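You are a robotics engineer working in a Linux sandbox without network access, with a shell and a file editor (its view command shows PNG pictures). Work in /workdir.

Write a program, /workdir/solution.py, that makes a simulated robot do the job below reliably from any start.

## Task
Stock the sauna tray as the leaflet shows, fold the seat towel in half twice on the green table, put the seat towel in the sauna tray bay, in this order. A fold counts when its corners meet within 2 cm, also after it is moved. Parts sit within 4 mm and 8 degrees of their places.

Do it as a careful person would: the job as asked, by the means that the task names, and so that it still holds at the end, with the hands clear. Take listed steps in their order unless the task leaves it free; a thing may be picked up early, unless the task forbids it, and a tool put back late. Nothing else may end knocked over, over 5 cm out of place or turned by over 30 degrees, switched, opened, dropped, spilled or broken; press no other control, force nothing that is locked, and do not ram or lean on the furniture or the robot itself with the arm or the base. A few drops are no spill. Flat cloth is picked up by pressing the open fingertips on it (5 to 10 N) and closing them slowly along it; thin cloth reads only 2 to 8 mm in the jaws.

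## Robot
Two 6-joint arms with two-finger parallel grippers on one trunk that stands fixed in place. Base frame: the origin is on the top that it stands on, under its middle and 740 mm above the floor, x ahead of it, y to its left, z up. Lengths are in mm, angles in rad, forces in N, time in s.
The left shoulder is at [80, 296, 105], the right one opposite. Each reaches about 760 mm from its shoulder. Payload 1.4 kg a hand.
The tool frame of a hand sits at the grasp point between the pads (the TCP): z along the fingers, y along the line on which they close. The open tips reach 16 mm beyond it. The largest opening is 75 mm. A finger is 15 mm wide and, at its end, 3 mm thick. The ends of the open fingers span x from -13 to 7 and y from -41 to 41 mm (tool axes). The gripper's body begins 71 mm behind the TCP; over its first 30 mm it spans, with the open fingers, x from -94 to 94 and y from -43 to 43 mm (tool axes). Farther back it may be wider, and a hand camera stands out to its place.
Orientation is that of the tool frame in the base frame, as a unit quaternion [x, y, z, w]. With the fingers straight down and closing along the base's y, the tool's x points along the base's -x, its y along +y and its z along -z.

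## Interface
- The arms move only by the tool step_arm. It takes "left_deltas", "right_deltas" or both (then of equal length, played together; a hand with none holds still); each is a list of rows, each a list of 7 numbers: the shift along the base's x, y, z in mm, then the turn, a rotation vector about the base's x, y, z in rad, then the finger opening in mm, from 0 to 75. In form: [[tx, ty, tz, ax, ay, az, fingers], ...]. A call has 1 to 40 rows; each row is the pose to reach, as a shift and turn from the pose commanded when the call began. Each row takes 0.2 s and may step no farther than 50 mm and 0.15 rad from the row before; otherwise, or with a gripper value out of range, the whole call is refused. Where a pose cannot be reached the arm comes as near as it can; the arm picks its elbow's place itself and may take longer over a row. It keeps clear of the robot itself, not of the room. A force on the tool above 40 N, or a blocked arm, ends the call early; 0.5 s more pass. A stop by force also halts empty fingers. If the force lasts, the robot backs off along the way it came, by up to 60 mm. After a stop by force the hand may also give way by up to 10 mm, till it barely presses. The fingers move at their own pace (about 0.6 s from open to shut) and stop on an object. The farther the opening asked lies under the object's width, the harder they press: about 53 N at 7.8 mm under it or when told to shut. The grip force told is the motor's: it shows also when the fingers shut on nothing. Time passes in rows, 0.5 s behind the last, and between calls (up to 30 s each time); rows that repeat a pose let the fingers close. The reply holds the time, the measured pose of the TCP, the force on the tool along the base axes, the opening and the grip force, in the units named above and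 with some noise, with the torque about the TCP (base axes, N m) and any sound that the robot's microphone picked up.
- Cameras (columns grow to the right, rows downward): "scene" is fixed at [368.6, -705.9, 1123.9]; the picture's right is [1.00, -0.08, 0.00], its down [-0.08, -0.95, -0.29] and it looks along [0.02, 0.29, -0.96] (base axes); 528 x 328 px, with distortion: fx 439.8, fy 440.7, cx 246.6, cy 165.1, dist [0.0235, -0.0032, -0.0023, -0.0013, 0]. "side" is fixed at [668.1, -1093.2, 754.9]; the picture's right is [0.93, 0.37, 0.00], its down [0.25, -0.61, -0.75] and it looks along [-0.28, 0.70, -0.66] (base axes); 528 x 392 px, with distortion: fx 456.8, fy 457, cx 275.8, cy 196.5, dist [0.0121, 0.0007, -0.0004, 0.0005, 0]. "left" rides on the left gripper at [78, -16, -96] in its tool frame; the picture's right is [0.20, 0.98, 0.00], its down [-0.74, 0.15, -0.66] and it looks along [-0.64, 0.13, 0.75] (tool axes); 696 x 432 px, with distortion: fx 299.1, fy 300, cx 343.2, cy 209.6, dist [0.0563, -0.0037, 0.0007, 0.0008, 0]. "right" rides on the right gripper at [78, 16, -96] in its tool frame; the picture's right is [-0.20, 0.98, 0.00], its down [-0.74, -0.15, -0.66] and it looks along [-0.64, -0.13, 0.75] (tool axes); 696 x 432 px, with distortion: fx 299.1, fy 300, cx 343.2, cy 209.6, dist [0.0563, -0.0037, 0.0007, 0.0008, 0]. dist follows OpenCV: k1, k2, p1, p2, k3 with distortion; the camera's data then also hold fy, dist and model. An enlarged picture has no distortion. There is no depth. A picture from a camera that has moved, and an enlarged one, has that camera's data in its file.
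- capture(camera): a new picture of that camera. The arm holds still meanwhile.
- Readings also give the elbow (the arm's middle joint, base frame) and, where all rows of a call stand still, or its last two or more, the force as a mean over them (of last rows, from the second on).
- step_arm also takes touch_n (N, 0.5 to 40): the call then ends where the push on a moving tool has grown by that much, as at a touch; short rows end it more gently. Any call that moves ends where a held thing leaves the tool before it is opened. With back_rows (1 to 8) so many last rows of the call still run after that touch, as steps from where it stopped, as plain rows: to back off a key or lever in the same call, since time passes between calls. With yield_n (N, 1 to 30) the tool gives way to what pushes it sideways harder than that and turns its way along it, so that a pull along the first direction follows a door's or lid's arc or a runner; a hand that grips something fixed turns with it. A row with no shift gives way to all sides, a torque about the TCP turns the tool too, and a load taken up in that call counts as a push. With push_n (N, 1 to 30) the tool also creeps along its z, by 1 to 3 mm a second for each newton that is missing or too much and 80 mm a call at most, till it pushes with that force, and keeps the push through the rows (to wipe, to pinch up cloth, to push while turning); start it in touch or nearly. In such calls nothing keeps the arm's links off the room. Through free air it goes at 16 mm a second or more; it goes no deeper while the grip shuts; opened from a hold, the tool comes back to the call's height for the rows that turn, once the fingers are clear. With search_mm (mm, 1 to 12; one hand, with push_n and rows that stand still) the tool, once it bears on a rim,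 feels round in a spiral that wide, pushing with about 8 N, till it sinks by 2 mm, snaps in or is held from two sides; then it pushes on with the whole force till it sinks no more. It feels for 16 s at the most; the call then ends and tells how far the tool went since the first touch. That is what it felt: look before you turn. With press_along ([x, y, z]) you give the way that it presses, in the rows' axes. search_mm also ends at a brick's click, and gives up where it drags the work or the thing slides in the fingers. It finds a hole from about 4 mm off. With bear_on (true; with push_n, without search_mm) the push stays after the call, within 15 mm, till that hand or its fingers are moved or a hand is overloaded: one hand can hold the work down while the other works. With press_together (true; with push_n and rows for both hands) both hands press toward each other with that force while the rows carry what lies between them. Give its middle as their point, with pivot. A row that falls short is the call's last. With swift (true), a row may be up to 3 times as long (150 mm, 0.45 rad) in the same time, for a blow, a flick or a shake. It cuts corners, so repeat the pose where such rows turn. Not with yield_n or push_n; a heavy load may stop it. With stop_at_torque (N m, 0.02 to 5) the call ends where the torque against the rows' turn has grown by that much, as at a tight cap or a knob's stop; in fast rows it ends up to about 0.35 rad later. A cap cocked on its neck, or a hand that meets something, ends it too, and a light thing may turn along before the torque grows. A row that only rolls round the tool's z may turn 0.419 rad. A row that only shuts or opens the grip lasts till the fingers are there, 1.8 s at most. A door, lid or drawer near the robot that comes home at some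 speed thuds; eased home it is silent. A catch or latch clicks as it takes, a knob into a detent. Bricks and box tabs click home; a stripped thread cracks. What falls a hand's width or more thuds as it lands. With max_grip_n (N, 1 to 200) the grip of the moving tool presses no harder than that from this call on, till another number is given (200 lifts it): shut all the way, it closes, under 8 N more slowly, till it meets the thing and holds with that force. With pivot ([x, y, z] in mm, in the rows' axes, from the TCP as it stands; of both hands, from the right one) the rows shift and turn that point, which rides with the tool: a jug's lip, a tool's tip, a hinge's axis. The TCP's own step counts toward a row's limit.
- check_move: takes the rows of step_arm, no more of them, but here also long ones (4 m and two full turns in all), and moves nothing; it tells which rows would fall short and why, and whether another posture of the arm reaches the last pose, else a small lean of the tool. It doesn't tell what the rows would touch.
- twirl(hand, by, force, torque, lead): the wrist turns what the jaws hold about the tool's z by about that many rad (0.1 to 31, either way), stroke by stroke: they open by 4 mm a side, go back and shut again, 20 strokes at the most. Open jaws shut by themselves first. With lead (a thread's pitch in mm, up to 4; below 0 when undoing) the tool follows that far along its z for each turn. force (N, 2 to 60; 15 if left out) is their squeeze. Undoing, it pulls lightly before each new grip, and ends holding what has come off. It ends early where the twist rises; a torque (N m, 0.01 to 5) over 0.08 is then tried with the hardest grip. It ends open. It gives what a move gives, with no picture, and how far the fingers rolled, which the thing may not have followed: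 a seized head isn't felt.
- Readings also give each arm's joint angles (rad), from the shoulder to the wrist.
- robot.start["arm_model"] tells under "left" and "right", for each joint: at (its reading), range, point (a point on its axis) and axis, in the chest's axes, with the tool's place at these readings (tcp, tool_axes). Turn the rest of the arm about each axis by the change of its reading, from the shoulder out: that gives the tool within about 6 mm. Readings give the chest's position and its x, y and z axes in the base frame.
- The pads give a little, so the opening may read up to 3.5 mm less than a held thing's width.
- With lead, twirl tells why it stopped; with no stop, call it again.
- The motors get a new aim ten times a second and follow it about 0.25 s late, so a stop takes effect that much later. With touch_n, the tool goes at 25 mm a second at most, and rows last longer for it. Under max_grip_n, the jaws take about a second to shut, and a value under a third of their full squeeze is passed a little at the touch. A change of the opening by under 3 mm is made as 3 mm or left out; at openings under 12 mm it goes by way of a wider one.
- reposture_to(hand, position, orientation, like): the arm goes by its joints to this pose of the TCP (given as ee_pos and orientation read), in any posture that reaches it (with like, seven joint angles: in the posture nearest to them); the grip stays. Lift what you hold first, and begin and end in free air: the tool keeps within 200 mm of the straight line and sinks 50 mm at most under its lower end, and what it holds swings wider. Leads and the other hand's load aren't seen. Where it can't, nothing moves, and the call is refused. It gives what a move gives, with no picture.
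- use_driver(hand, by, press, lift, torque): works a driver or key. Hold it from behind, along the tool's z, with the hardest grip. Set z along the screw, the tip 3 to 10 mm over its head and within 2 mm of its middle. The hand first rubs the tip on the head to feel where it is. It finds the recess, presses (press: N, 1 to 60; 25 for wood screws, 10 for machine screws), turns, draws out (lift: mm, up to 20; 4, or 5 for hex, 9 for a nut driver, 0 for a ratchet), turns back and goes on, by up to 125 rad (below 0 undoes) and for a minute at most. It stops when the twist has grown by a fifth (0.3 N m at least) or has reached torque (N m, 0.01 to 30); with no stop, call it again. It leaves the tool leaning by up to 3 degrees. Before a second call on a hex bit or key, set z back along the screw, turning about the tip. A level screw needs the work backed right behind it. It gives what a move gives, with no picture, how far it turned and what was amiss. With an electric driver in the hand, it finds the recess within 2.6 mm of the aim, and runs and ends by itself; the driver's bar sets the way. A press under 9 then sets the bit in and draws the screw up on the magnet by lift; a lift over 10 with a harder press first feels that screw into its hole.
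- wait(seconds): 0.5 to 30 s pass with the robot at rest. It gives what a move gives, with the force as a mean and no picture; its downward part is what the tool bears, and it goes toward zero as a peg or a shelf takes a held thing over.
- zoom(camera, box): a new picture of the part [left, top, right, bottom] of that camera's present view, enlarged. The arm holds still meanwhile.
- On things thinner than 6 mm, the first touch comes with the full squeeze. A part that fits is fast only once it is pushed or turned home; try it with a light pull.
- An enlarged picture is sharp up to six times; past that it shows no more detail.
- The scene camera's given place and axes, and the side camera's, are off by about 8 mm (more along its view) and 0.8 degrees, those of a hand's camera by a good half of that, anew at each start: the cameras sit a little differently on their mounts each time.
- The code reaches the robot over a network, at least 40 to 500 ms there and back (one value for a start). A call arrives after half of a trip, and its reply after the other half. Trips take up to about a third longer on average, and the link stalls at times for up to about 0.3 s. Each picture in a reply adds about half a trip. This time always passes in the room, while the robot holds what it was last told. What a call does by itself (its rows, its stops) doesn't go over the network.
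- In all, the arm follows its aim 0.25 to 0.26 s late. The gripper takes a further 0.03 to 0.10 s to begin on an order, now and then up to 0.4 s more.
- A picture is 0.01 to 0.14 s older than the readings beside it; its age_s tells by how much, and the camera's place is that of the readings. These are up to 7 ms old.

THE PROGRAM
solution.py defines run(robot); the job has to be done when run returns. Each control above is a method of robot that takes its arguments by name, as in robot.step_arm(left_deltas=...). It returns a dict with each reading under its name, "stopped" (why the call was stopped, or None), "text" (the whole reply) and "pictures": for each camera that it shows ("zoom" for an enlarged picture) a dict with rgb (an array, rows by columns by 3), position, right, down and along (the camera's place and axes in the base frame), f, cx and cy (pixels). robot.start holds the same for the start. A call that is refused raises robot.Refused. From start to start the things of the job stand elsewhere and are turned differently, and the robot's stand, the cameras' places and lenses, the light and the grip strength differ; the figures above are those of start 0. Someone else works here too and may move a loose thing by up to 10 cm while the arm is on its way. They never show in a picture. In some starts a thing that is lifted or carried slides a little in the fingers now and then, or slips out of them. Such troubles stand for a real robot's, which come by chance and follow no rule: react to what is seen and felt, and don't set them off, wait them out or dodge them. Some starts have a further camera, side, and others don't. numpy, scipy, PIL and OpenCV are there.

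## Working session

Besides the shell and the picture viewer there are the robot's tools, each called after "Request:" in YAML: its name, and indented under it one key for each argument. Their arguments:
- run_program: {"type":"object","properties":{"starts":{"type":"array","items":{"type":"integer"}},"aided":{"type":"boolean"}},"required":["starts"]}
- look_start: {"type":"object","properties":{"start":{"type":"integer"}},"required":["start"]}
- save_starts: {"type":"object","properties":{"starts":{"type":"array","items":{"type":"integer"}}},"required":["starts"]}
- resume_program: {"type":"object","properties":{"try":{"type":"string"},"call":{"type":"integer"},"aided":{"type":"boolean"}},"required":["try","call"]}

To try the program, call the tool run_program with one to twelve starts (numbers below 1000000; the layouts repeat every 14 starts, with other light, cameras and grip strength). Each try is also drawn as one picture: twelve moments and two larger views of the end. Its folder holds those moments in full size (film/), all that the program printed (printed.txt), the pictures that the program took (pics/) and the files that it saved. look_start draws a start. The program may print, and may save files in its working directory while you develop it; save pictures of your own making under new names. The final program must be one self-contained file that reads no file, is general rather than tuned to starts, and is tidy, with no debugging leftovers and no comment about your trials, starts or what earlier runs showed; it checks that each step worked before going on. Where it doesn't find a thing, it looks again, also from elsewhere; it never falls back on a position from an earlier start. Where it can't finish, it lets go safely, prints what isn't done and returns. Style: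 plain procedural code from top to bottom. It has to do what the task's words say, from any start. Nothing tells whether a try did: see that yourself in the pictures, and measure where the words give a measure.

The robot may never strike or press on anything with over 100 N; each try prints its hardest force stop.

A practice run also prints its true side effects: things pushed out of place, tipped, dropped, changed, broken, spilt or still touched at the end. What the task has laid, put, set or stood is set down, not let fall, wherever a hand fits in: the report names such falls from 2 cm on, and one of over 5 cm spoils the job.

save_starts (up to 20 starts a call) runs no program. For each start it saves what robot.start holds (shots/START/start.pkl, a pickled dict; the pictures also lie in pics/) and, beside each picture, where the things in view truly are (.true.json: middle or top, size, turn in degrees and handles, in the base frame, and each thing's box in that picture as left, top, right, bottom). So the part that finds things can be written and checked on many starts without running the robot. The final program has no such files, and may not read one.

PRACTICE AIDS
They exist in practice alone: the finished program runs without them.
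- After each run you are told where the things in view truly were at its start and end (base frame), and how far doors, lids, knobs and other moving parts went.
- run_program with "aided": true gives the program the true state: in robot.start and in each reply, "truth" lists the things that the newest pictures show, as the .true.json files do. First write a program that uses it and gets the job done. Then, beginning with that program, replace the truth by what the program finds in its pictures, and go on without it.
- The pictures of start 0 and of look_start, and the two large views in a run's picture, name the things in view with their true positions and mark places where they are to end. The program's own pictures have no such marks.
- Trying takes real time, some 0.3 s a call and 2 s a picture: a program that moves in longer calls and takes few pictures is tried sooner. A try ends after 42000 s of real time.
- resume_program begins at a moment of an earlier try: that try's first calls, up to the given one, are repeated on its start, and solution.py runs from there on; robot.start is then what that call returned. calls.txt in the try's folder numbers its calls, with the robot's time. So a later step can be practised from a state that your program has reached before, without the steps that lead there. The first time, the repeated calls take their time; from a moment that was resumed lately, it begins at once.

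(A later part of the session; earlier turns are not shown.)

```bash
cd /workdir && cat dev/src/90_cloth.py
```

```text
# ---------------------------------------------------------------- seeing the towel

TOWEL_SIDES, TOWEL_THICKNESS = np.array([335.0, 390.0]), 5.0


def towel_outline(job, views, layers=1):
    """The outline that all the views allow the towel, anticlockwise: rows 2 mm apart of x, y, z and if it is a true edge."""
    origin, size, maps = np.array([-150, -750]), (950, 1150), []
    for view in views:
        mask, blind = towel_mask(job, view)
        masks = 255 * np.dstack([mask | blind, blind, cv2.dilate(blind, np.ones((9, 9)), borderValue=1)])
        for height in (0.3, layers + 0.3):
            plane = view.lens @ (inv(view.pose) @ shift(*origin, height * TOWEL_THICKNESS))[:3, [0, 1, 3]]
            maps.append(cv2.warpPerspective(masks, plane, size, flags=cv2.WARP_INVERSE_MAP | cv2.INTER_LINEAR, borderValue=(255,) * 3) > 127)
    possible, blind, doubtful = np.moveaxis(np.all(maps, 0), 2, 0)
    outlines = cv2.findContours(np.uint8(patches(possible & ~blind, 3) > 0), cv2.RETR_EXTERNAL, cv2.CHAIN_APPROX_NONE)[0]
    cells = max(outlines, key=cv2.contourArea, default=np.zeros((0, 1, 2)))[::-1, 0]
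    if len(cells) < 80:
        raise Trouble("the towel is not to be seen")
    rows = np.c_[cv2.blur(np.float32(cells), (1, 3)) + origin, np.full(len(cells), layers * TOWEL_THICKNESS), ~doubtful[cells[:, 1], cells[:, 0]]]
    along = np.r_[0, np.cumsum(norm(np.diff(rows[:, :2], axis=0), axis=1))]
    return np.stack([np.interp(np.arange(0, along[-1], 2), along, column) for column in rows.T], 1)


def corner_at(edge, index):
    """The corner near a point of the outline: its place, its two edges' directions, and how far each runs straight."""
    lines, runs = [], []
    for way in (-1, 1):
        rows = edge[(index + way * np.arange(6, 110)) % len(edge)]
        dx, dy, x, y = cv2.fitLine(np.float32(rows[:20, :2]), cv2.DIST_HUBER, 0, 0.01, 0.01)[:, 0]
        start, direction = np.array([x, y, rows[0, 2]]), np.array([dx, dy, 0]) * np.sign((rows[19] - rows[0])[:2] @ [dx, dy])
        off = norm(np.cross(rows[:, :3] - start, direction), axis=1)
        lines.append((start, direction))
        runs.append(12 + 2 * np.cumprod((off < 3 + 0.2 * np.arange(len(rows))) & (rows[:, 3] > 0.5)).sum())
    (a, along_a), (b, along_b) = lines
    point = a + along_a * np.linalg.lstsq(np.c_[along_a, -along_b], b - a, rcond=None)[0][0]
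    inward = unit(np.cross([0, 0, 1], edge[(index + 14) % len(edge), :3] - edge[index - 14, :3]))
    square = abs(along_a @ along_b) < 0.35 and norm(point - edge[index, :3]) < 12 and min(runs) > 35
    return SimpleNamespace(point=point if square else edge[index, :3], index=index, square=square, runs=np.array(runs),
                           layers=round(point[2] / TOWEL_THICKNESS), edges=np.array([along_a, along_b]),
                           inward=unit(along_a + along_b) if square else inward,
                           merit=square - 2 * abs(along_a @ along_b) + min(*runs, 80) / 80)


def farthest(edge, direction):
    """The corner that sticks out most in a direction."""
    return corner_at(edge, np.where(edge[:, 3] > 0.5, edge[:, :3] @ direction, -np.inf).argmax())


def tips_of(edge):
    """The corners of the outline, the most like a corner of the towel's own first."""
    back, ahead = unit(edge[:, :3] - np.roll(edge, 12, 0)[:, :3]), unit(np.roll(edge, -12, 0)[:, :3] - edge[:, :3])
    bend = np.arctan2(np.cross(back, ahead)[:, 2], (back * ahead).sum(1))
    peaks = np.flatnonzero((bend > 0.7) & (bend == np.max([np.roll(bend, k) for k in range(-15, 16)], 0)) & (edge[:, 3] > 0.5))
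    return sorted((corner_at(edge, index) for index in peaks), key=lambda tip: -tip.merit)


# ---------------------------------------------------------------- handling cloth

YAW_PLAY = np.array([0, 0.15, -0.15, 0.3, -0.3])
# The least opening that the shut fingers read with so many sheets of the towel between them.
LEAST_GAP = {1: 1.0, 2: 3.0, 4: 8.3}
# How deep inside a corner of so many layers the fingers pin it, and how much further along their closing line for so many loose sheets.
PIN_DEPTH, PIN_FURTHER = {1: 31, 2: 36, 4: 52}, {1: 0, 2: 21, 4: 17}
# The hand reaches the bay only when tipped so far. It takes the folded towel at the same tilt, so as not to shear the layers.
STOW_TILT = 0.3


def within_reach(job, hand, poses, leans=np.arange(0, 1.8, 0.02)):
    """Joint readings for the poses, each tipped outward as far as it takes to reach it."""
    places = poses[..., None, :3, 3]
    outward = shift(*np.moveaxis(places, -1, 0)) @ turn(2, heading(places - arm_foot(hand)))
    q = joints_for(job, hand, outward @ turn(1, -leans) @ inv(outward) @ poses[..., None, :, :])
    first = np.minimum(joint_room(q, 4), np.interp(places[..., 2], [250, 400], [0.08, 0.14])).argmax(-1)
    return np.take_along_axis(q, first[..., None, None], -2)[..., 0, :]


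def overlook(job, hand, points):
    """Take a hand's camera to where it sees as many of the points as it can, from as steeply above as it can."""
    near = np.clip(0.7 * norm(np.ptp(points, axis=0)), 220, 380)
    postures = viewpoints(job, hand, points.mean(0), near, near + 240, points)
    score = outlook(true_links(job, hand, postures)[3] @ mount(job, hand), points) - 0.03 * abs(postures - joints_now(job, hand)).sum(1)
    travel(job, hand, postures[(score + job.rng.uniform(0, 0.05, len(score))).argmax()], 14)


def roomiest(job, xs, ys, yaws, stops, enough):
    """Of these frames on the table, one near the middle in which the hands have enough room at their stops.

    A stop gives x, y, z, heading, tilt and sway.
    """
    places, room = grid(xs, ys, yaws), enough
    frames = shift(places[:, 0], places[:, 1], 0) @ turn(2, places[:, 2])
    for hand in SIDE:
        for *point, yaw, tilt, sway in stops[hand]:
            q = within_reach(job, hand, frames @ tool_at(point, yaw, tilt) @ turn(0, sway), np.arange(0, 0.3, 0.03))
            room = np.minimum(room, own_clearance(job, hand, q, 30, solids_but(job))[0])
    return frames[(room - abs(places - places.mean(0)) @ [0.1, 0.1, 30]).argmax()]


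def press_down(job, hand, pose, opening):
    """Bring the open fingers down to about this pose, till they press on what lies there."""
    follow(job, {hand: straight(job, hand, shift(0, 0, 32) @ pose, shift(0, 0, 14) @ pose)}, 10, {hand: opening})
    settle(job, hand, shift(0, 0, 14) @ pose, 1.5, 2)
    for rows in (8, 4, 4, 4):
        height = tool_now(job, hand)[2, 3]
        set_fingers(job, hand, [opening] * rows, **PRESS)
        if height - tool_now(job, hand)[2, 3] < 1.5:
            break


def feel_table(job, hand, places):
    """Touch the table at one of the places that the hand's camera shows to be bare, and correct the arm's height by that."""
    overlook(job, hand, places)
    view = look(job, hand)
    note_room(job, view)
    bare = sample(cv2.blur(np.float32(likeness(view, "table") > 0.6) * (1 - view.hidden), (41, 41)), project(view, places)[:, None])[:, 0]
    poses = tool_at(places + [0, 0, TIP_LENGTH], heading(places - arm_foot(hand)), 0)
    above = joints_for(job, hand, shift(0, 0, 45) @ poses)
    best = (300 * bare + np.minimum(clearance(job, hand, above, 14, solids_but(job)), 40) - 0.1 * norm(places - places.mean(0), axis=1)).argmax()
    travel(job, hand, above[best])
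    press_down(job, hand, poses[best], 14)
    job.arms[hand].errors[8] -= np.clip(tool_now(job, hand)[2, 3] - TIP_LENGTH, -9, 9)
    follow(job, {hand: straight(job, hand, shift(0, 0, 70) @ poses[best])})


def prepare_desk(job):
    """Look round the table in front of the robot, learn the left arm's errors, and choose where to work.

    The towel is spread on the desk, and folded on the bench; the x of both frames points away from the robot.
    """
    overlook(job, "right", places_round((300, 120), 150, 150))
    note_room(job, look(job, "right"))
    calibrate_left(job, np.array([330, -150, 0]))
    job.wall_foot = job.wall_foot[::4]
    feel_table(job, "left", places_round((200, 70), 120, 20))
    job.towel = None
    place_frames(job)


def place_frames(job):
    job.desk = roomiest(job, np.arange(130, 171, 10), np.arange(-160, -79, 10), [0.1, 0.2, 0.3],
                        {"left": [(70, 150, 16, -2.5, 0, 0), (310, 170, 40, -1.05, 0.3, 0)],
                         "right": [(70, -150, 16, -1.4, 0, 0), (310, -170, 40, 1.05, 0.3, 0)]}, 15)
    job.bench = roomiest(job, np.arange(80, 161, 8), np.arange(-160, -79, 8), np.arange(-0.55, -0.24, 0.05),
                         {"left": [(24, 26, 34, -0.93, 0.35, -0.16), (24, 177, 23, -2.3, 0.47, -0.36),
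                                   (318, 197, 45, -0.55, 0.38, 0.3), (305, 207, 111, -0.55, 0.38, 0.3)],
                          "right": [(-20, 22, 64, 1.57, 0.1, 0.1), (55, 23, 40, 1.57, 0.2, 0.27), (325, 42, 40, 1.57, 0.2, -0.07)]}, 30)


def holds_cloth(job, hand, sheets=1):
    return LEAST_GAP[sheets] < gap(job, hand) < 35 and job.arms[hand].opening == 0


def glide(job, goals, step=22):
    """Move along straight lines through each hand's poses, if there is room."""
    paths, bodies = {}, {hand: np.vstack(body_now(job, hand))[None] for hand in SIDE}
    for hand, poses in goals.items():
        corners = [tool_now(job, hand), *poses]
        paths[hand] = within_reach(job, hand, np.vstack([blend(a, b, 8) for a, b in zip(corners, corners[1:])]))
        room, bodies[hand] = own_clearance(job, hand, paths[hand], gap(job, hand), solids_but(job))
        room = np.minimum(room, (bodies[hand][..., 2] - bodies[hand][..., 3]).min(-1))
        if room.min() < min(room[0], 0) - 3:
            raise Trouble(f"no room for the {hand} arm to move the towel")
    between = apart(bodies["left"], bodies["right"])
    if between.min() < -ARM_GAP:
        raise Trouble("the arms would meet")
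    follow(job, paths, step)


def draw(job, goals, step=22):
    """Glide with the cloth in the fingers."""
    glide(job, goals, step)
    if not all(holds_cloth(job, hand, job.arms[hand].sheets) for hand in goals):
        raise Trouble("the towel slipped out of the fingers")


def sweep(job, ways, step=22):
    """Take the cloth through each hand's stops: x, y, z, heading and tilt in the desk's frame."""
    draw(job, {hand: job.desk @ tool_at(stops[:, :3], *stops[:, 3:].T) for hand, stops in ways.items()}, step)


def plan_pinches(job, hand, tip, yaws, depth, further=0, pleat=0):
    """Ways to pinch the cloth so deep inside a tip of its outline, the best first; the first headings are liked best.

    The inner fingertip pins the cloth. The outer one runs along the table and scoops the edge up against it,
    for which the hand leans more as the fingers close. The pin may lie further along the closing line, or up on a pleat.
    """
    pressed = 2.7 * tip.layers + pleat
    openings = np.r_[np.linspace(min(depth + further + 20, 75), 13 + tip.layers, 7 + 2 * tip.layers), 2.5 * tip.layers][:, None]
    sway = np.minimum(pressed / openings, 0.16 * tip.layers + pleat / 40)
    rank, tilt = grid(np.arange(len(yaws)), np.arange(0, 0.81, 0.1)).T
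    pins = tool_at((tip.point + depth * tip.inward) * [1, 1, 0], np.take(yaws, rank.astype(int)), tilt)
    side = np.sign(pins[:, :3, 1] @ tip.inward)
    poses = shift(0, 0, pressed + 7 * np.sin(tilt)) @ pins @ shift(0, side * further, 0) @ turn(0, -side * sway)
    poses = poses @ shift(0, -side * openings / 2, -TIP_LENGTH)
    q = joints_for(job, hand, shift(0, 0, [[8], [45], [8]]) @ poses[[0, 0, -1]])
    room = np.min([clearance(job, hand, postures, opening, solids_but(job))
                   for postures, opening in zip(q, [openings[0, 0], 75, openings[-1, 0]])], 0)
    score = np.where(room > 0, np.minimum(room, 6) - 8 * abs(tilt - STOW_TILT * (tip.layers == 4)) - 0.7 * rank, -np.inf)
    if not np.isfinite(score.max()):
        raise Trouble(f"the {hand} hand has no room to pinch the towel")
    order = best_few(score, len(score))
    return [SimpleNamespace(hand=hand, tip=tip, yaw=yaws[int(rank[i])], poses=poses[:, i], openings=openings[:, 0], score=score[i])
            for i in order[np.sort(np.unique(rank[order], return_index=True)[1])]]


def across(direction):
    """Headings at which the fingers close about along a direction, the truest first."""
    return heading(direction) + grid([0, -0.35, 0.35, -0.7, 0.7], [-np.pi / 2, np.pi / 2]).sum(1)


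def pinch(job, plan):
    """Press the open fingertips on the cloth and close them along it.

    The plan gains the grip: the pose in which the shut fingers stand on the cloth as it lay.
    """
    hand, start = plan.hand, plan.poses[0]
    press_down(job, hand, start, plan.openings[0])
    plan.grip = shift(*(tool_now(job, hand) - start)[:2, 3], 0) @ plan.poses[-1]
    play(job, {hand: reachable(job, hand, plan.poses[:-1] @ inv(start) @ tool_now(job, hand))}, {hand: plan.openings[:-1]}, **PRESS)
    play(job, {hand: reachable(job, hand, plan.poses[[-1] * 3] @ inv(plan.poses[-2]) @ tool_now(job, hand))}, {hand: 0}, max_grip_n=200)
    if job.reading[hand + "_grasp_force"] < 32:
        for force in (40, 200):
            set_fingers(job, hand, [0], max_grip_n=force)


def let_down(job, inwards):
    """Open the fingers outward, clear of the lower layers, so that the corners fall flat; then lift the hands off."""
    openings, poses = np.linspace(14, 44, 4), {}
    for hand, inward in inwards.items():
        tool = tool_now(job, hand)
        way = -np.sign(inward @ tool[:3, 1]) * tool[:3, 1]
        poses[hand] = shift(*np.outer(way * [1, 1, -1] + [0, 0, 0.15], (openings - 4) / 2)) @ tool
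    play(job, {hand: within_reach(job, hand, path) for hand, path in poses.items()}, dict.fromkeys(inwards, openings))
    glide(job, {hand: [shift(0, 0, 45) @ path[-1] @ shift(0, 0, -20)] for hand, path in poses.items()}, 14)


def release(job, hand):
    """Lower any cloth in the fingers to the table, open them and lift them off."""
    tool = tool_now(job, hand)
    if holds_cloth(job, hand) and tool[2, 3] > 45:
        with suppress(Trouble):
            glide(job, {hand: [tool_at([*tool[:2, 3], 32 + ground(job, tool[:3, 3])], heading(tool[:3, 1]) - np.pi / 2, 0)]}, 14)
    if job.arms[hand].opening < 20:
        set_fingers(job, hand, [20, 30, 40])
    if tool_now(job, hand)[2, 3] < 80:
        follow(job, {hand: within_reach(job, hand, shift(0, 0, np.arange(0, 76, 15)) @ tool_now(job, hand))}, 15)


def towel_outlines(job, layers=1):
    """Outlines of the towel by the scene camera, then with one hand's camera added after the other, then by these alone."""
    for hand in SIDE:
        park(job, hand)
    views = [view_towel(job)]
    for hand in ("right", "left"):
        edge = towel_outline(job, views, layers)
        yield edge
        overlook(job, hand, edge[::20, :3] + 20 * unit(edge[::20, :3] - edge[:, :3].mean(0)))
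        views.append(look(job, hand))
        note_room(job, views[-1])
        park(job, hand)
    yield towel_outline(job, views, layers)
    yield towel_outline(job, views[1:], layers)


def nearby_tip(job, hand, tip, layers):
    """A tip of the towel as the camera of a hand that stands close to it sees it."""
    edge = towel_outline(job, [look(job, hand)], layers)
    away = norm(edge[:, :3] - tip.point, axis=1)
    closer = corner_at(edge, np.where((edge[:, 3] > 0.5) & (away < 55), edge[:, :3] @ tip.inward + 0.25 * away, np.inf).argmin())
    if away[closer.index] > 45:
        raise Trouble("the towel is no longer where it was")
    if layers > 1:
        closer.inward = tip.inward
    return closer if closer.square or not tip.square or edge[away < 25, 3].all() else tip


def closer_look(job, hand, tip, yaw):
    """Take a hand, from above, to where it could pinch a tip of the towel. Gives the tip as its camera sees it from there."""
    if not holds_cloth(job, OTHER[hand]):
        park(job, OTHER[hand])
    way = within_reach(job, hand, shift(0, 0, [45, 60, 75, 90, 105]) @ plan_pinches(job, hand, tip, yaw + YAW_PLAY, 33)[0].poses[0])
    room = clearance(job, hand, way, 75, solids_but(job))
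    way = way[:np.cumprod(room > min(room[0], 15) - 1).sum()]
    travel(job, hand, way[-1], 75)
    follow(job, {hand: np.vstack([joints_now(job, hand), way[::-1]])})
    return nearby_tip(job, hand, tip, tip.layers)


def feel_pleat(job, plan, depth):
    """Press on the outer fingertip, then on the inner one. Gives how much higher the cloth bears that than flat cloth would."""
    heights = []
    for pleat in (9, -2.7):
        press_down(job, plan.hand, plan_pinches(job, plan.hand, plan.tip, plan.yaw + YAW_PLAY, depth, 0, pleat)[0].poses[0], plan.openings[0])
        heights.append(apply(tool_now(job, plan.hand), grid([0], plan.openings[0] * np.array([-0.5, 0.5]), [TIP_LENGTH]))[:, 2].min())
    return np.clip(heights[1] - heights[0] - 2, 0, 9)


def take_tip(job, hand, tip, yaw, sheets=1, crumpled=False):
    """Pinch the towel by a tip of its outline, till so many sheets are felt in the fingers. Gives the plan that worked."""
    for depth in PIN_DEPTH[tip.layers] + np.array([0, 7, 14]):
        tip = closer_look(job, hand, tip, yaw)
        plan = plan_pinches(job, hand, tip, yaw + YAW_PLAY, depth, PIN_FURTHER[sheets])[0]
        if crumpled:
            plan = plan_pinches(job, hand, tip, plan.yaw + YAW_PLAY, depth, 0, feel_pleat(job, plan, depth))[0]
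        pinch(job, plan)
        if holds_cloth(job, hand, sheets):
            job.arms[hand].sheets = min(sheets, 2)
            return plan
        release(job, hand)
    raise Trouble("the fingers missed the towel")
```

```bash
cd /workdir && ls -d runs/*_start* | awk -F'start' '{n=$2+0; if (n%14==5 || n%14==0) print $0, n%14}' | tail -24; echo; wc -l runs/100_start313/log.txt; cut -c1-230 runs/100_start313/log.txt | awk 'NR>0' | grep -n -v -E '^(ERR|SEAT)' | tail -n 120 | head -130
```

```text
runs/065_start112 0
runs/065_start117 5
runs/066_start140 0
runs/070_start145 5
runs/070_start154 0
runs/077_start159 5
runs/077_start168 0
runs/078_start159 5
runs/082_start173 5
runs/083_start182 0
runs/084_start187 5
runs/085_start201 5
runs/086_start196 0
runs/086_start215 5
runs/087_start210 0
runs/087_start229 5
runs/087_start243 5
runs/088_start224 0
runs/088_start257 5
runs/089_start308 0
runs/089_start313 5
runs/100_start313 5
runs/101_start322 0
runs/101_start327 5

1440 runs/100_start313/log.txt
1321:757 t1739   step l 4 d -18.6 -5.4 6.3 at 160 -68 37 F -1 0 -0 gap 43.9 0.1  
1322:757 t1739   step r 4 d -3.2 -19.8 5.8 at 445 -199 44 F 1 0 0 gap 43.7 0.1  
1323:758 t1741   step l 5 d -4.5 8.8 64.5 at 156 -62 100 F -0 0 -0 gap 43.9 0.0  
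1324:758 t1741   step r 5 d -0.6 -2.6 67.3 at 447 -202 114 F -2 -0 -1 gap 43.7 0.0  
1325:758 t1741 INSPECT_FOLD
1326:759 t1745   step l 11 d 10.8 262.4 185.2 at 168 204 290 F 0 0 0 gap 43.9 0.1  
1327:760 t1750   step r 20 d -304.3 -468.7 137.0 at 142 -670 249 F 0 -1 0 gap 43.7 0.0  
1328:761 t1753   step r 11 d -310.3 114.9 82.3 at -168 -556 332 F -0 -0 0 gap 43.7 0.1  
1329:763 t1753  outline s763 553 TRUE 453 -195 3 | 141 -85 3 | 151 -93 18 | 460 -198 5 open 0.51
1330:763 t1753  corner 214 105 square 84 runs [220 220] true#1 err 73.3 189.6 7.0
1331:763 t1753  corner 147 -84 square 89 runs [220 220] true#1 err 6.0 0.6 7.0
1332:763 t1753  corner 531 -20 square 90 runs [ 64 220] true#3 err 70.8 178.2 5.0
1333:763 t1753  corner 470 -202 square 87 runs [220  50] true#3 err 10.2 -3.7 5.0
1334:763 t1753 SIDES 340 344 201 192
1335:763 t1753 STACK fold1 top-bottom near 12 -4 15 far 8 -0 2
1336:763 t1753 SECOND_FOLD
1337:763 t1753 TAKE_TIP left
1338:764 t1760   step l 20 d 51.6 -90.0 -159.8 at 220 114 126 F 0 -1 1 gap 74.9 0.1  
1339:765 t1761   step l 1 d -2.6 -4.7 -4.8 at 217 109 121 F -0 2 -1 gap 74.9 0.0  
1340:766 t1763   step l 3 d 1.0 -1.0 -60.1 at 218 106 62 F -0 1 0 gap 74.9 0.1  
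1341:767 t1763  outline l767 384 TRUE 453 -195 3 | 141 -85 3 | 151 -93 18 | 460 -198 5 open 0.51
1342:767 t1763 CLOSER
1343:767 t1763  corner 199 94 square 93 runs [112  90] true#1 err 58.2 179.4 7.0
1344:767 t1763 PINCH
1345:768 t1765   step l 4 d -13.3 -10.2 -31.9 at 202 96 32 F 0 -0 1 gap 55.9 0.0  
1346:769 t1767   step l 1 d 2.9 -0.7 -1.4 at 205 97 29 F 0 1 0 gap 55.9 0.1  
1347:770 t1769   step l 8 d 0.0 0.0 0.0 at 206 95 16 F -3 -1 13 gap 55.9 0.1 {'push_n': 7} 
1348:771 t1771   step l 4 d 0.0 0.0 0.0 at 206 95 16 F -2 -0 8 gap 55.9 0.1 {'push_n': 7} 
1349:772 t1774   step l 11 d 6.4 -16.8 -2.1 at 215 79 13 F -2 2 7 gap 14.2 1.8 {'push_n': 7} 
1350:773 t1776   step l 3 d 1.7 -4.4 1.6 at 218 72 15 F -0 -0 2 gap 4.8 53.0 {'max_grip_n': 200} 
1351:773 t1776 PINCHED left 4.8 5.0 -2.5 0.5 yaw -160 lean 18
1352:774 t1776 TOOK left []  gap 4.8
1353:775 t1781   step l 17 d -0.5 3.4 6.2 at 221 72 21 F -1 0 4 gap 4.6 52.5  
1354:775 t1781 TAKE_TIP right
1355:776 t1786   step r 20 d 515.8 142.6 -124.5 at 349 -412 210 F -1 0 -1 gap 74.9 0.1  
1356:777 t1791   step r 17 d -221.0 349.1 -86.1 at 127 -63 123 F 1 1 2 gap 74.9 0.1  
1357:778 t1792   step r 3 d 1.4 1.1 -59.0 at 128 -62 63 F 0 -1 -0 gap 74.9 0.0  
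1358:779 t1792  outline r779 624 TRUE 451 -195 3 | 139 -77 3 | 148 -86 17 | 458 -198 5 open 0.5
1359:779 t1792 CLOSER
1360:779 t1792  corner 140 -72 square 91 runs [146 190] true#1 err 0.8 4.8 7.0
1361:779 t1792 PINCH
1362:780 t1796   step r 8 d 7.2 14.1 -27.9 at 136 -50 36 F -0 -0 -0 gap 74.9 0.1  
1363:781 t1797   step r 1 d -0.8 1.2 -1.2 at 135 -49 34 F -0 -1 0 gap 74.9 0.0  
1364:782 t1800   step r 8 d 0.0 0.0 0.0 at 134 -48 25 F 0 -1 10 gap 74.9 0.1 {'push_n': 7} 
1365:783 t1802   step r 4 d 0.0 0.0 0.0 at 134 -48 25 F 1 0 7 gap 74.9 0.0 {'push_n': 7} 
1366:784 t1805   step r 11 d 23.5 -8.8 -4.7 at 158 -54 20 F -2 -1 7 gap 15.8 1.7 {'push_n': 7} 
1367:785 t1807   step r 3 d 4.6 -1.8 1.6 at 164 -56 22 F -1 1 2 gap 6.2 35.3 {'max_grip_n': 200} 
1368:785 t1807 PINCHED right 6.2 -0.7 3.2 3.3 yaw 67 lean 22
1369:786 t1807 TOOK right [1 2] 22 11 10 | 18 -0 -17 gap 6.2
1370:787 t1812   step l 20 d 152.4 -58.2 101.7 at 369 18 121 F 1 -0 -0 gap 4.6 53.2  
1371:787 t1812   step r 20 d 154.4 -55.9 94.1 at 320 -114 115 F -2 -0 -1 gap 6.0 34.4  
1372:788 t1815   step l 9 d 40.0 -23.0 -8.6 at 408 -3 112 F -2 1 -2 gap 4.3 52.6  
1373:788 t1815   step r 9 d 27.8 -13.8 -10.6 at 347 -128 104 F -1 -0 0 gap 6.0 33.8  
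1374:789 t1820   step l 19 d 54.8 -20.5 -36.1 at 458 -26 77 F 1 -1 1 gap 4.6 53.0  
1375:789 t1820   step r 19 d 47.9 -19.2 -25.4 at 396 -146 78 F -0 -0 -1 gap 6.0 34.5  
1376:790 t1820 LOWER 450 -201
1377:791 t1826   step l 18 d 13.6 -8.6 -24.7 at 470 -35 50 F 0 -2 0 gap 4.6 52.9  
1378:791 t1826   step r 18 d 7.8 -11.0 -23.7 at 407 -157 56 F 1 0 -0 gap 6.0 34.2  
1379:792 t1826 LOWER 450 -201
1380:793 t1829   step l 7 d 5.7 -0.2 -4.8 at 474 -36 47 F -1 -1 0 gap 4.6 53.1  
1381:793 t1829   step r 7 d 1.2 -1.6 -7.8 at 408 -156 48 F -0 -0 0 gap 6.0 34.3  
1382:794 t1829 GRIP right [0 1 2 3] 33 -43 33 | 17 8 2 | 14 -2 -17 | 34 -50 30 gap 6.0
1383:794 t1829 LET_DOWN
1384:795 t1832   step l 4 d 16.9 8.6 8.1 at 496 -24 53 F 3 -1 0 gap 44.2 0.0  
1385:796 t1834   step l 6 d -7.3 7.5 63.9 at 489 -17 113 F -0 -0 -2 gap 44.2 0.1  
1386:797 t1834 LOWER 451 -200
1387:798 t1836   step r 2 d 4.3 0.1 -0.4 at 408 -158 48 F -0 0 0 gap 6.0 34.4  
1388:799 t1840   step r 11 d 52.4 -21.3 -5.6 at 459 -181 42 F -3 -1 -0 gap 25.9 0.2  
1389:800 t1841   step r 4 d -1.0 -0.3 50.0 at 458 -181 90 F -0 1 -1 gap 25.9 0.0  
1390:800 t1841 INSPECT_FOLD
1391:801 t1846   step l 15 d -323.0 217.3 172.7 at 168 198 290 F -0 0 1 gap 44.2 0.0  
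1392:802 t1850   step r 20 d -252.6 -480.6 142.2 at 207 -664 235 F -1 1 -1 gap 25.9 0.0  
1393:803 t1854   step r 15 d -375.1 108.7 97.1 at -168 -553 328 F 1 -0 -2 gap 25.9 0.0  
1394:805 t1854  outline s805 369 TRUE 442 -197 3 | 427 -197 25 | 444 -206 14 | 450 -202 6 open 0.27
1395:805 t1854  corner 390 39 square 91 runs [110 178] true#1 err -37.5 235.7 -5.0
1396:805 t1854  corner 293 -139 square 87 runs [210 196] true#1 err -134.4 57.9 -5.0
1397:805 t1854  corner 530 -27 square 89 runs [ 70 182] true#0 err 87.8 170.4 17.0
1398:805 t1854  corner 451 -209 square 90 runs [206  68] true#2 err 7.0 -2.7 6.0
1399:805 t1854 SIDES 155 173 202 198
1400:805 t1854 STACK fold2 -0 4 3 | 9 2 6 | 5 -4 14 | -14 -1 25 max 24
1401:806 t1854 PEEK  TRUE 442 -197 3 | 427 -197 25 | 444 -206 14 | 450 -202 6 open 0.27
1402:806 t1854 STOW
1403:808 t1854   locate 808 scene tray col 0.82 share 0.64 moved -13.4 0.7 0.4 | -0.2 0.4 -0.8 
1404:808 t1854 TAKE_TIP right
1405:809 t1866   step r 20 d 541.5 50.6 -130.5 at 370 -502 199 F -1 -0 -1 gap 74.9 0.0  
1406:810 t1869   step r 10 d 50.6 299.4 -63.7 at 422 -201 135 F -2 -0 -2 gap 74.9 0.1  
1407:811 t1871   step r 3 d -0.6 -1.1 -60.1 at 422 -202 76 F -1 0 1 gap 74.9 0.0  
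1408:812 t1871  outline r812 358 TRUE 442 -197 3 | 427 -197 25 | 444 -206 14 | 450 -202 6 open 0.27
1409:812 t1871 CLOSER
1410:812 t1871  corner 442 -207 square 98 runs [70 62] true#2 err -1.6 -0.5 6.0
1411:812 t1871 PINCH
1412:813 t1874   step r 6 d -13.3 28.1 -32.6 at 409 -175 43 F -1 -0 1 gap 74.9 0.0  
1413:814 t1876   step r 8 d 0.0 0.0 0.0 at 410 -174 28 F -3 -1 10 gap 74.9 0.0 {'push_n': 7} 
1414:815 t1878   step r 4 d 0.0 0.0 0.0 at 410 -174 28 F -1 -1 8 gap 74.9 0.1 {'push_n': 7} 
1415:816 t1883   step r 15 d 7.4 17.0 4.6 at 422 -154 36 F -1 -1 4 gap 16.3 16.1 {'push_n': 7} stopped in row 15 (right hand): the held thing left the tool; the commanded pose is now th
1416:817 t1884   step r 3 d 0.4 2.8 2.0 at 425 -149 41 F 1 -1 4 gap 12.0 50.9 {'max_grip_n': 200} 
1417:817 t1884 PINCHED right 12.0 8.3 5.6 5.7 yaw -11 lean 40
1418:818 t1884 TOOK right [0 1 2 3] -25 -10 24 | -24 3 -33 | -38 -7 -3 | -35 -16 15 gap 12.0
1419:819 t1887   step r 4 d -12.3 -15.2 24.5 at 411 -167 58 F 1 0 -1 gap 12.0 50.1  
1420:820 t1892   step r 20 d 79.9 -82.2 85.4 at 488 -248 146 F -1 -1 -0 gap 11.5 47.4  
1421:821 t1897   step r 20 d 42.2 -211.7 -49.1 at 532 -460 96 F -2 0 -1 gap 11.3 46.4  
1422:822 t1900   step r 11 d -0.3 -70.5 -49.0 at 529 -525 48 F -2 1 4 gap 11.3 46.6  
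1423:823 t1900 GRIP right [0 1 2 3] -24 -4 29 | -23 6 -34 | -39 -1 -2 | -32 -10 21 gap 11.3
1424:823 t1900 LET_DOWN
1425:824 t1903   step r 4 d -14.3 -14.4 3.2 at 515 -545 48 F 2 -1 0 gap 43.7 0.6  
1426:825 t1905   step r 6 d -6.7 9.8 67.0 at 510 -537 118 F -3 2 -1 gap 43.7 0.1  
1427:826 t1905 STACK prepat 2 9 9 | 4 -7 13 | 7 5 14 | -14 -8 27 max 25
1428:827 t1908   step r 8 d 1.0 -0.5 -47.9 at 510 -537 67 F 2 -1 -0 gap 13.9 0.0  
1429:828 t1910   step r 1 d 1.5 -0.7 2.1 at 511 -538 68 F -1 0 0 gap 13.9 0.0  
1430:829 t1911   step r 1 d 0.4 -0.1 1.6 at 512 -538 71 F -1 0 -1 gap 13.9 0.0  
1431:830 t1914   step r 8 d 0.0 0.0 0.0 at 512 -538 46 F -2 0 1 gap 13.9 0.0 {'push_n': 7} 
1432:831 t1915   step r 4 d 0.0 0.0 0.0 at 512 -538 41 F -0 -0 6 gap 13.7 0.0 {'push_n': 7} 
1433:832 t1917   step r 4 d 0.0 0.0 0.0 at 512 -538 41 F 0 -0 8 gap 13.7 0.0 {'push_n': 7} 
1434:833 t1919   step r 5 d -1.3 -0.3 76.8 at 512 -539 114 F -1 1 -1 gap 13.9 0.0  
1435:834 t1925   step r 20 d -514.1 -171.1 183.5 at -5 -710 299 F 0 -1 1 gap 13.9 0.1  
1436:835 t1927   step r 7 d -162.5 154.1 32.0 at -162 -552 326 F -0 0 0 gap 13.9 0.1  
1437:836 t1927 PEEK  TRUE 536 -572 9 | 513 -573 27 | 526 -585 14 | 537 -578 14 open 0.26
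1438:836 t1927 STACK bay 2 9 9 | 4 -7 14 | 7 6 14 | -13 -8 27 max 25
1439:837 t1927 SAY The tray is stocked, and the folded towel lies in its bay.
1440:837 t1927 END cpu 112 rss 462 8
```

```bash
cd /workdir && cat dev/xlib.py | head -150; cat dev/build.sh
```

```text
def _zoom(job,hand): look(job,hand,tool_now(job,hand)[:3,3]+grid([-55,55],[-55,55],[-25,10]))
def _aided(): return 'seat towel' in _D.truth
def _near(job,h,label):
    _zoom(job,h); t=_D.fresh.get('seat towel')
    if t:
        c=apply(inv(tool_now(job,h)),np.array(t['own_corners'])); i=np.where(norm(c,axis=1)<70)[0]
        _log(label,h,i,' | '.join(_f(x,0) for x in c[i]),'gap',gap(job,h))
def _grips(job,*a):
    if holds_cloth(job,'right'): _near(job,'right','GRIP')
_wrap('let_down',before=_grips)
_wrap('pinch',lambda r,job,p:_near(job,p.hand,'TOOK'))
def _report(job,label,frame):
    t=_D.fresh.get('seat towel')
    if not t: return
    C=np.array(t['own_corners']); c=(C-C.mean(0))@frame[:3,:3]; c[:,2]=C[:,2]; c=c[np.argsort(c[:,2])]
    if label=='fold1':
        c=c[np.argsort(c[:,0])]; _log('STACK',label,'top-bottom near',_f((c[1]-c[0])*np.sign(c[1,2]-c[0,2]),0),'far',_f((c[3]-c[2])*np.sign(c[3,2]-c[2,2]),0))
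    else: _log('STACK',label,' | '.join(_f(x,0) for x in c),'max %.0f'%norm(c[:,None,:2]-c[:,:2],axis=2).max())
def _after_inspect(r,job):
    layers=2*job.folds
    near,far=r; _log('SIDES',_f([norm(far[h].point-near[h].point) for h in SIDE]+[span(near),span(far)],0)); _report(job,'fold%d'%(layers//2),job.bench)
    if layers==4: _peek(job,at=(390,-100,0),size=130)
_wrap('inspect_fold',_after_inspect)
def _after_stow(job,*a): _peek(job,at=(540,-460,0),size=180); _report(job,'bay',job.tray)
_wrap('check_bay',before=_after_stow)
_wrap('choose_pinches',lambda r,job,e:_log('CHOSE',{p.hand:_f(p.tip.point[:2],0) for p in r}))
_wrap('nearby_tip',lambda r,*a:(_log('CLOSER'),_after_corner(r,None)))
_wrap('stretch',lambda r,job:_log('STRETCH %.0f'%(2*r)))

_persist=persist
def persist(job,step,tries): return _persist(job,step,min(tries,4))

def _auto(robot):
    """Find the try and call that this run resumes."""
    import glob,os
    for d in sorted(glob.glob('/workdir/runs/*/rec.pkl'))[::-1]:
        name=d.split('/')[-2]
        if name[:3]<'066': break
        if not any(abs(float(l.split()[1][1:])-robot.start['t'])<40 and ' '.join('%.0f'%v for v in robot.start['right_ee_pos'])[:3] in l for l in open(d[:-7]+'log.txt') if ' step ' in l): continue
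        rec=_pk.load(open(d,'rb'))
        if rec['calls'][0][0]=='old': continue
        best=min(((sum(norm(np.subtract(c[2][k],robot.start[k])) for k in ('left_ee_pos','right_ee_pos','t')),i+1) for i,c in enumerate(rec['calls']) if 'left_ee_pos' in c[2]))
        if best[0]<4:
            del rec; _print('resuming',name,best); return _resume(robot,name,best[1])
    raise SystemError('no match')

class _Cap(BaseException): pass
def _cap(*a,**k):
    if len(_D.calls)>_D.cap and not _D.capped: _D.capped=True; raise SystemError('call cap')
_D.cap=1100; _D.capped=False
_wrap('towel_outlines',before=_cap)

def _next():
    k=int(open('/workdir/tmp/k').read()); open('/workdir/tmp/k','w').write(str(k+1)); return k

def _before_pat(job,hand): _zoom(job,hand); _report(job,'prepat',job.tray)
_wrap('pat',before=_before_pat)
_wrap('lower_corner',lambda r,job,e:_log('LOWER',_f(r[:2,3],0)))
_wrap('feel_pleat',lambda r,job,p,d:_log('PLEAT',p.hand,'%.1f'%r))
for _n in ('draw_out','take_end','find_hem'): _wrap(_n,before=_snap(_n))
_wrap('take_end',before=lambda job,*a:_peek(job,'farthest'))
#!/bin/sh
# build.sh [extra files]: sources + hooks + extras -> solution.py
cd /workdir; cat dev/src/*.py dev/hooks.py "$@" > solution.py; python -c "import ast;ast.parse(open('solution.py').read())"
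```

```bash
cd /workdir && for r in 100_start313 088_start257 087_start243 087_start229 086_start215; do echo "== $r"; grep -E 'CHOSE|STRETCH|TOOK|SAY|DRAW_OUT|LAY_OUT|STACK|FIRST_FOLD' runs/$r/log.txt | cut -c1-110 | awk '{ $1=""; printf "%s ;", $0 } END {print ""}' | sed 's/TOOK/T/g; s/  */ /g' | cut -c1-3600; done
```

```text
== 100_start313
 t688 CHOSE {'left': '353 -5', 'right': '245 -239'} ; t726 T left [3] 0 -1 11 gap 2.9 ; t770 T right [2] -0 -3 10 gap 3.6 ; t770 STRETCH ; t797 STRETCH 304 ; t797 LAY_OUT ; t843 CHOSE {'left': '342 76', 'right': '404 -244'} ; t888 T left [] gap 4.3 ; t930 T right [] gap 6.7 ; t930 STRETCH ; t952 STRETCH 317 ; t952 DRAW_OUT left ; t1024 T right [1] 21 -10 15 gap 2.9 ; t1024 STRETCH ; t1055 STRETCH 458 ; t1055 DRAW_OUT right ; t1130 T left [2] -6 -2 20 gap 4.6 ; t1130 STRETCH ; t1151 STRETCH 315 ; t1151 DRAW_OUT left ; t1226 T right [0] 5 -3 8 gap 2.4 ; t1226 STRETCH ; t1261 STRETCH 502 ; t1261 DRAW_OUT right ; t1327 T left [2] -7 -3 14 gap 4.1 ; t1327 STRETCH ; t1361 STRETCH 504 ; t1422 T right [1 3] -43 28 4 | -41 -5 4 gap 5.0 ; t1422 STRETCH ; t1444 STRETCH 247 ; t1444 DRAW_OUT right ; t1510 T left [0 1] -32 -45 -20 | 9 -1 12 gap 3.4 ; t1510 STRETCH ; t1543 STRETCH 485 ; t1607 T right [0] 4 4 10 gap 2.6 ; t1607 STRETCH ; t1629 STRETCH 291 ; t1629 LAY_OUT ; t1655 FIRST_FOLD ; t1678 T left [2] -6 2 -2 gap 2.6 ; t1702 T right [3] -10 -3 17 gap 3.1 ; t1753 STACK fold1 top-bottom near 12 -4 15 far 8 -0 2 ; t1776 T left [] gap 4.8 ; t1807 T right [1 2] 22 11 10 | 18 -0 -17 gap 6.2 ; t1854 STACK fold2 -0 4 3 | 9 2 6 | 5 -4 14 | -14 -1 25 max 24 ; t1884 T right [0 1 2 3] -25 -10 24 | -24 3 -33 | -38 -7 -3 | -35 -16 15 gap 12.0 ; t1905 STACK prepat 2 9 9 | 4 -7 13 | 7 5 14 | -14 -8 27 max 25 ; t1927 STACK bay 2 9 9 | 4 -7 14 | 7 6 14 |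 -13 -8 27 max 25 ; t1927 SAY The tray is stocked, and the folded towel lies in its bay. ;
== 088_start257
 t175 SAY Trying again: the nail brush has slid in the fingers. ; t274 SAY Trying again: the soap slipped in the fingers. ; t358 SAY Trying again: the honey bottle slipped in the fingers. ; t417 SAY Trying again: the soap slipped in the fingers. ; t992 CHOSE {'left': '341 -1', 'right': '243 -244'} ; t1032 T left [3] -9 1 14 gap 4.0 ; t1068 T right [2] -1 -2 9 gap 3.2 ; t1068 STRETCH ; t1096 STRETCH 309 ; t1096 LAY_OUT ; t1140 CHOSE {'left': '432 97', 'right': '518 -201'} ; t1184 T left [3] 1 1 11 gap 3.2 ; t1227 T right [2] 9 1 5 gap 1.5 ; t1227 STRETCH ; t1245 STRETCH 298 ; t1245 LAY_OUT ; t1270 FIRST_FOLD ; t1294 T left [0] -6 -0 5 gap 2.5 ; t1314 T right [1] -11 -2 16 gap 2.8 ; t1335 SAY Trying again: the towel is not to be seen. ; t1335 STRETCH ; t1354 STRETCH 290 ; t1354 LAY_OUT ; t1398 CHOSE {'left': '209 35', 'right': '344 -253'} ; t1433 T left [3] -2 -2 -2 gap 2.8 ; t1473 T right [2] 15 -8 -9 gap 2.5 ; t1473 STRETCH ; t1493 STRETCH 315 ; t1493 LAY_OUT ; t1518 FIRST_FOLD ; t1538 T left [0] -3 -2 1 gap 2.5 ; t1562 T right [1] -10 -0 15 gap 2.8 ; t1610 STACK fold1 top-bottom near 16 3 13 far 9 5 3 ; t1632 T left [] gap 4.8 ; t1664 T right [0 3] 24 11 -16 | 14 21 12 gap 6.5 ; t1714 STACK fold2 -1 0 3 | 6 5 4 | 3 -1 15 | -9 -4 28 max 17 ; t1745 T right [0 1 2 3] -38 -4 -10 | -32 -21 18 | -23 -6 21 | -32 -3 -34 gap 9.2 ; t1765 STACK prepat 8 -0 9 | -4 10 9 | 3 -3 20 | -7 -7 26 max 17 ; t1784 STACK bay 8 0 9 | -5 10 9 | 3 -3 20 | -7 -6 25 max 16 ; t1784 SAY The tray is stocked, and the folded towel lies in its bay. ;
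== 087_start243
 t187 SAY Trying again: the soap slipped in the fingers. ; t745 CHOSE {'left': '349 -4', 'right': '247 -241'} ; t781 T left [3] -4 0 12 gap 2.9 ; t819 T right [2] -1 -2 11 gap 3.5 ; t819 STRETCH ; t844 STRETCH 315 ; t844 LAY_OUT ; t868 FIRST_FOLD ; t886 T left [0] -4 1 0 gap 2.6 ; t905 T right [1] -14 -1 7 gap 2.6 ; t950 STACK fold1 top-bottom near 10 -1 7 far 10 2 5 ; t972 T left [] gap 4.6 ; t1004 T right [0 3] 26 3 -17 | 12 18 14 gap 6.7 ; t1048 STACK fold2 -2 1 3 | 6 2 8 | 6 -1 13 | -10 -2 22 max 16 ; t1077 T right [0 1 2 3] -36 -14 2 | -34 -14 16 | -26 -8 24 | -32 -6 -27 gap 12.2 ; t1098 STACK prepat -5 -0 9 | 6 0 14 | 7 3 22 | -8 -3 28 max 16 ; t1117 STACK bay -5 -0 9 | 6 -0 14 | 6 3 22 | -7 -2 27 max 13 ; t1117 SAY The tray is stocked, and the folded towel lies in its bay. ;
== 087_start229
 t68 SAY Trying again: the right camera's views of the tray do not agree. ; t142 SAY Trying again: the right camera's views of the tray do not agree. ; t359 SAY Trying again: the sand timer slipped in the fingers. ; t700 CHOSE {'left': '347 -3', 'right': '246 -245'} ; t733 T left [3] -3 1 14 gap 3.9 ; t766 T right [2] 0 -1 10 gap 3.7 ; t766 STRETCH ; t789 STRETCH 307 ; t789 LAY_OUT ; t827 CHOSE {'left': '431 100', 'right': '392 -243'} ; t862 T left [3] 6 0 12 gap 3.0 ; t898 T right [] gap 4.6 ; t898 STRETCH ; t921 STRETCH 361 ; t921 DRAW_OUT left ; t983 T right [1] 4 -1 -2 gap 2.8 ; t983 STRETCH ; t1008 STRETCH 485 ; t1028 DRAW_OUT left ; t1096 T right [1] -2 -1 -4 gap 2.5 ; t1096 STRETCH ; t1124 STRETCH 505 ; t1164 T right [0 2] 65 12 7 | 3 6 13 gap 3.0 ; t1164 STRETCH ; t1182 STRETCH 312 ; t1182 LAY_OUT ; t1203 FIRST_FOLD ; t1219 T left [0] -8 -3 0 gap 2.5 ; t1238 T right [1] -14 -2 12 gap 2.5 ; t1279 STACK fold1 top-bottom near 5 3 7 far 8 4 3 ; t1295 T left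 [] gap 4.6 ; t1321 T right [0 3] 21 6 -20 | 21 9 9 gap 6.9 ; t1362 STACK fold2 0 -1 3 | 4 -1 8 | 6 2 15 | -10 -0 27 max 16 ; t1386 T right [0 1 2 3] -35 -14 2 | -31 -15 13 | -25 -8 24 | -32 -2 -25 gap 12.2 ; t1403 STACK prepat -1 1 9 | 3 -1 15 | 6 2 21 | -8 -2 30 max 14 ; t1421 STACK bay -1 -0 9 | 3 -1 15 | 6 3 21 | -7 -1 29 max 13 ; t1421 SAY The tray is stocked, and the folded towel lies in its bay. ;
== 086_start215
 t215 SAY Trying again: the sand timer slipped in the fingers. ; t310 SAY Trying again: the right hand can't reach along its way. ; t610 CHOSE {'left': '349 -9', 'right': '245 -241'} ; t642 T left [3] -1 3 11 gap 3.9 ; t701 T right [2] -5 -1 8 gap 3.6 ; t701 LAY_OUT ; t711 STRETCH ; t720 STRETCH 309 ; t764 CHOSE {'left': '181 -107', 'right': '326 -273'} ; t798 T left [0] 20 -1 5 gap 2.6 ; t833 T right [1] 22 57 25 gap 4.7 ; t833 LAY_OUT ; t843 STRETCH ; t849 STRETCH 202 ; t895 CHOSE {'left': '190 -6', 'right': '253 -245'} ; t926 T left [3] 11 -0 -1 gap 2.6 ; t959 T right [2] 9 39 26 gap 4.2 ; t959 LAY_OUT ; t969 STRETCH ; t974 STRETCH 225 ; t1020 CHOSE {'left': '168 53', 'right': '486 42'} ; t1052 T left [0] 20 -13 15 gap 4.2 ; t1094 T right [3] -10 17 22 gap 4.2 ; t1094 LAY_OUT ; t1106 STRETCH ; t1111 STRETCH 265 ; t1156 CHOSE {'left': '199 14', 'right': '298 -257'} ; t1185 T left [1] 7 -18 -6 gap 2.6 ; t1243 T right [2] -2 -1 5 gap 4.2 ; t1243 LAY_OUT ; t1251 STRETCH ; t1256 STRETCH 259 ; t1302 CHOSE {'left': '218 56', 'right': '346 -279'} ; t1334 T left [0] -4 0 1 gap 2.6 ; t1368 T right [3] 3 0 12 gap 3.1 ; t1368 LAY_OUT ; t1378 STRETCH ; t1388 STRETCH 344 ; t1427 CHOSE {'left': '360 140', 'right': '472 -221'} ; t1455 T left [] gap 4.4 ; t1490 T right [2] 23 -8 -3 gap 2.6 ; t1490 LAY_OUT ; t1499 STRETCH ; t1511 STRETCH 382 ; t1522 SAY Trying again: the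 towel would not lie flat. ; t1550 CHOSE {'left': '342 198', 'right': '480 -176'} ; t1583 T left [0 1] 54 -24 16 | 26 1 -2 gap 3.9 ; t1623 T right [3] 32 14 15 gap 3.6 ; t1623 LAY_OUT ; t1631 STRETCH ; t1643 STRETCH 376 ; t1682 CHOSE {'left': '250 146', 'right': '415 -128'} ; t1737 T left [0] 63 -0 8 gap 4.7 ; t1746 SAY Trying again: the towel is no longer where it was. ; t1779 CHOSE {'left': '231 117', 'right': '415 -125'} ; t1831 T left [0] 53 33 9 gap 4.4 ; t1841 SAY Trying again: the towel is no longer where it was. ; t1850 LAY_OUT ; t1893 CHOSE {'left': '479 18', 'right': '196 -16'} ; t1954 T left [0] 42 9 -4 gap 4.2 ; t2018 T right [1] 49 33 21 gap 5.7 ; t2018 LAY_OUT ; t2030 STRETCH ; t2041 STRETCH 337 ; t2080 CHOSE {'left': '222 107', 'right': '464 -25'} ; t2112 T left [0] 8 -6 -9 gap 2.9 ; t2122 SAY Trying again: the right hand has no room to pinch the towel. ;
```

```bash
cd /workdir && for r in 100_start313 088_start257 087_start243 087_start229 086_start215 088_start224 087_start210 086_start196 100_start207 100_start225; do n=$(grep -m1 'LAY_OUT' runs/$r/log.txt | cut -d' ' -f1); echo "$r $n: $(ls runs/$r/pics/*.png | xargs -n1 basename | awk -F_ -v n=$n '$1+0>=n-1 && $1+0<=n+16' | tr '\n' ' ')"; done; cat dev/mont.py
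```

```text
100_start313 360: 373_zoom.png 
088_start257 519: 520_left.png 
087_start243 434: 433_left.png 
087_start229 503: 517_zoom.png 
086_start215 417: 426_zoom.png 430_right.png 
088_start224 754: 769_zoom.png 
087_start210 479: 479_left.png 
086_start196 481: 481_right.png 486_left.png 
100_start207 397: 410_zoom.png 
100_start225 390: 389_left.png 
import sys,cv2,numpy as np
def mont(ims,cols,w,out,labels=None):
    r=[]
    h=int(w*ims[0].shape[0]/ims[0].shape[1])
    for i,im in enumerate(ims):
        s=min(w/im.shape[1],h/im.shape[0])
        x=cv2.resize(im,None,fx=s,fy=s,interpolation=cv2.INTER_CUBIC if s>1 else cv2.INTER_AREA)
        c=np.zeros((h,w,3),np.uint8); x=x[:h,:w]
        if x.ndim==2: x=cv2.cvtColor(x,cv2.COLOR_GRAY2BGR)
        c[:x.shape[0],:x.shape[1]]=x
        if labels: cv2.putText(c,str(labels[i]),(4,16),0,.5,(0,255,255),1)
        r.append(c)
    while len(r)%cols: r.append(r[0]*0)
    cv2.imwrite(out,np.vstack([np.hstack(r[i:i+cols]) for i in range(0,len(r),cols)]))
if __name__=='__main__':
    import os
    fs=sys.argv[4:]
    mont([cv2.imread(f) for f in fs],int(sys.argv[2]),int(sys.argv[3]),sys.argv[1],[os.path.basename(f)[:-4] for f in fs])
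```

```bash
cd /workdir && ls runs/101_start327/pics/*.png | xargs -n1 basename | awk -F_ '$1+0>=300' | grep -v -E 'left|right' | tr '\n' ' '; echo; ls runs/101_start322/pics/*.png | xargs -n1 basename | awk -F_ '$1+0>=300' | grep -v -E 'left|right' | tr '\n' ' '; echo; ls runs/100_start313/pics/*.png | xargs -n1 basename | awk -F_ '$1+0>=330 && $1+0<470' | tr '\n' ' '; echo; sed -n '330,420p' runs/100_start313/calls.txt | cut -c1-60 | grep -v step_arm | tr '\n' ';'; ls runs/100_start313
```

```text
1105_scene.png 1106_zoom.png 1300_scene.png 1301_zoom.png 1341_scene.png 1342_zoom.png 1383_scene.png 1384_zoom.png 1385_scene.png 1386_zoom.png 1413_zoom.png 307_zoom.png 353_scene.png 354_zoom.png 417_scene.png 418_zoom.png 598_scene.png 599_zoom.png 894_scene.png 895_zoom.png 
316_zoom.png 339_zoom.png 380_scene.png 381_zoom.png 580_scene.png 581_zoom.png 643_scene.png 644_zoom.png 784_scene.png 785_zoom.png 823_scene.png 824_zoom.png 867_scene.png 868_zoom.png 869_scene.png 870_zoom.png 894_zoom.png 
330_left.png 332_left.png 335_left.png 346_scene.png 347_zoom.png 350_right.png 355_left.png 373_zoom.png 377_right.png 396_zoom.png 409_zoom.png 415_scene.png 416_zoom.png 419_right.png 424_left.png 445_zoom.png 449_right.png 466_zoom.png 
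333 735.8 s capture;351 770.2 s zoom;363 806.0 s zoom;369 823.3 s capture;370 824.1 s zoom;373 833.9 s capture;378 851.2 s capture;398 888.3 s zoom;402 898.5 s capture;418 930.4 s zoom;calls.txt
film
film.png
log.txt
pics
printed.txt
rec.pkl
solution.py
```

```bash
cd /workdir && python dev/mont.py tmp/m.png 4 400 runs/101_start327/pics/{354,418,599,895,1106,1301}_zoom.png runs/100_start313/pics/{347,416}_zoom.png runs/101_start322/pics/{381,581,644,785}_zoom.png
```

```text
(no output)
```

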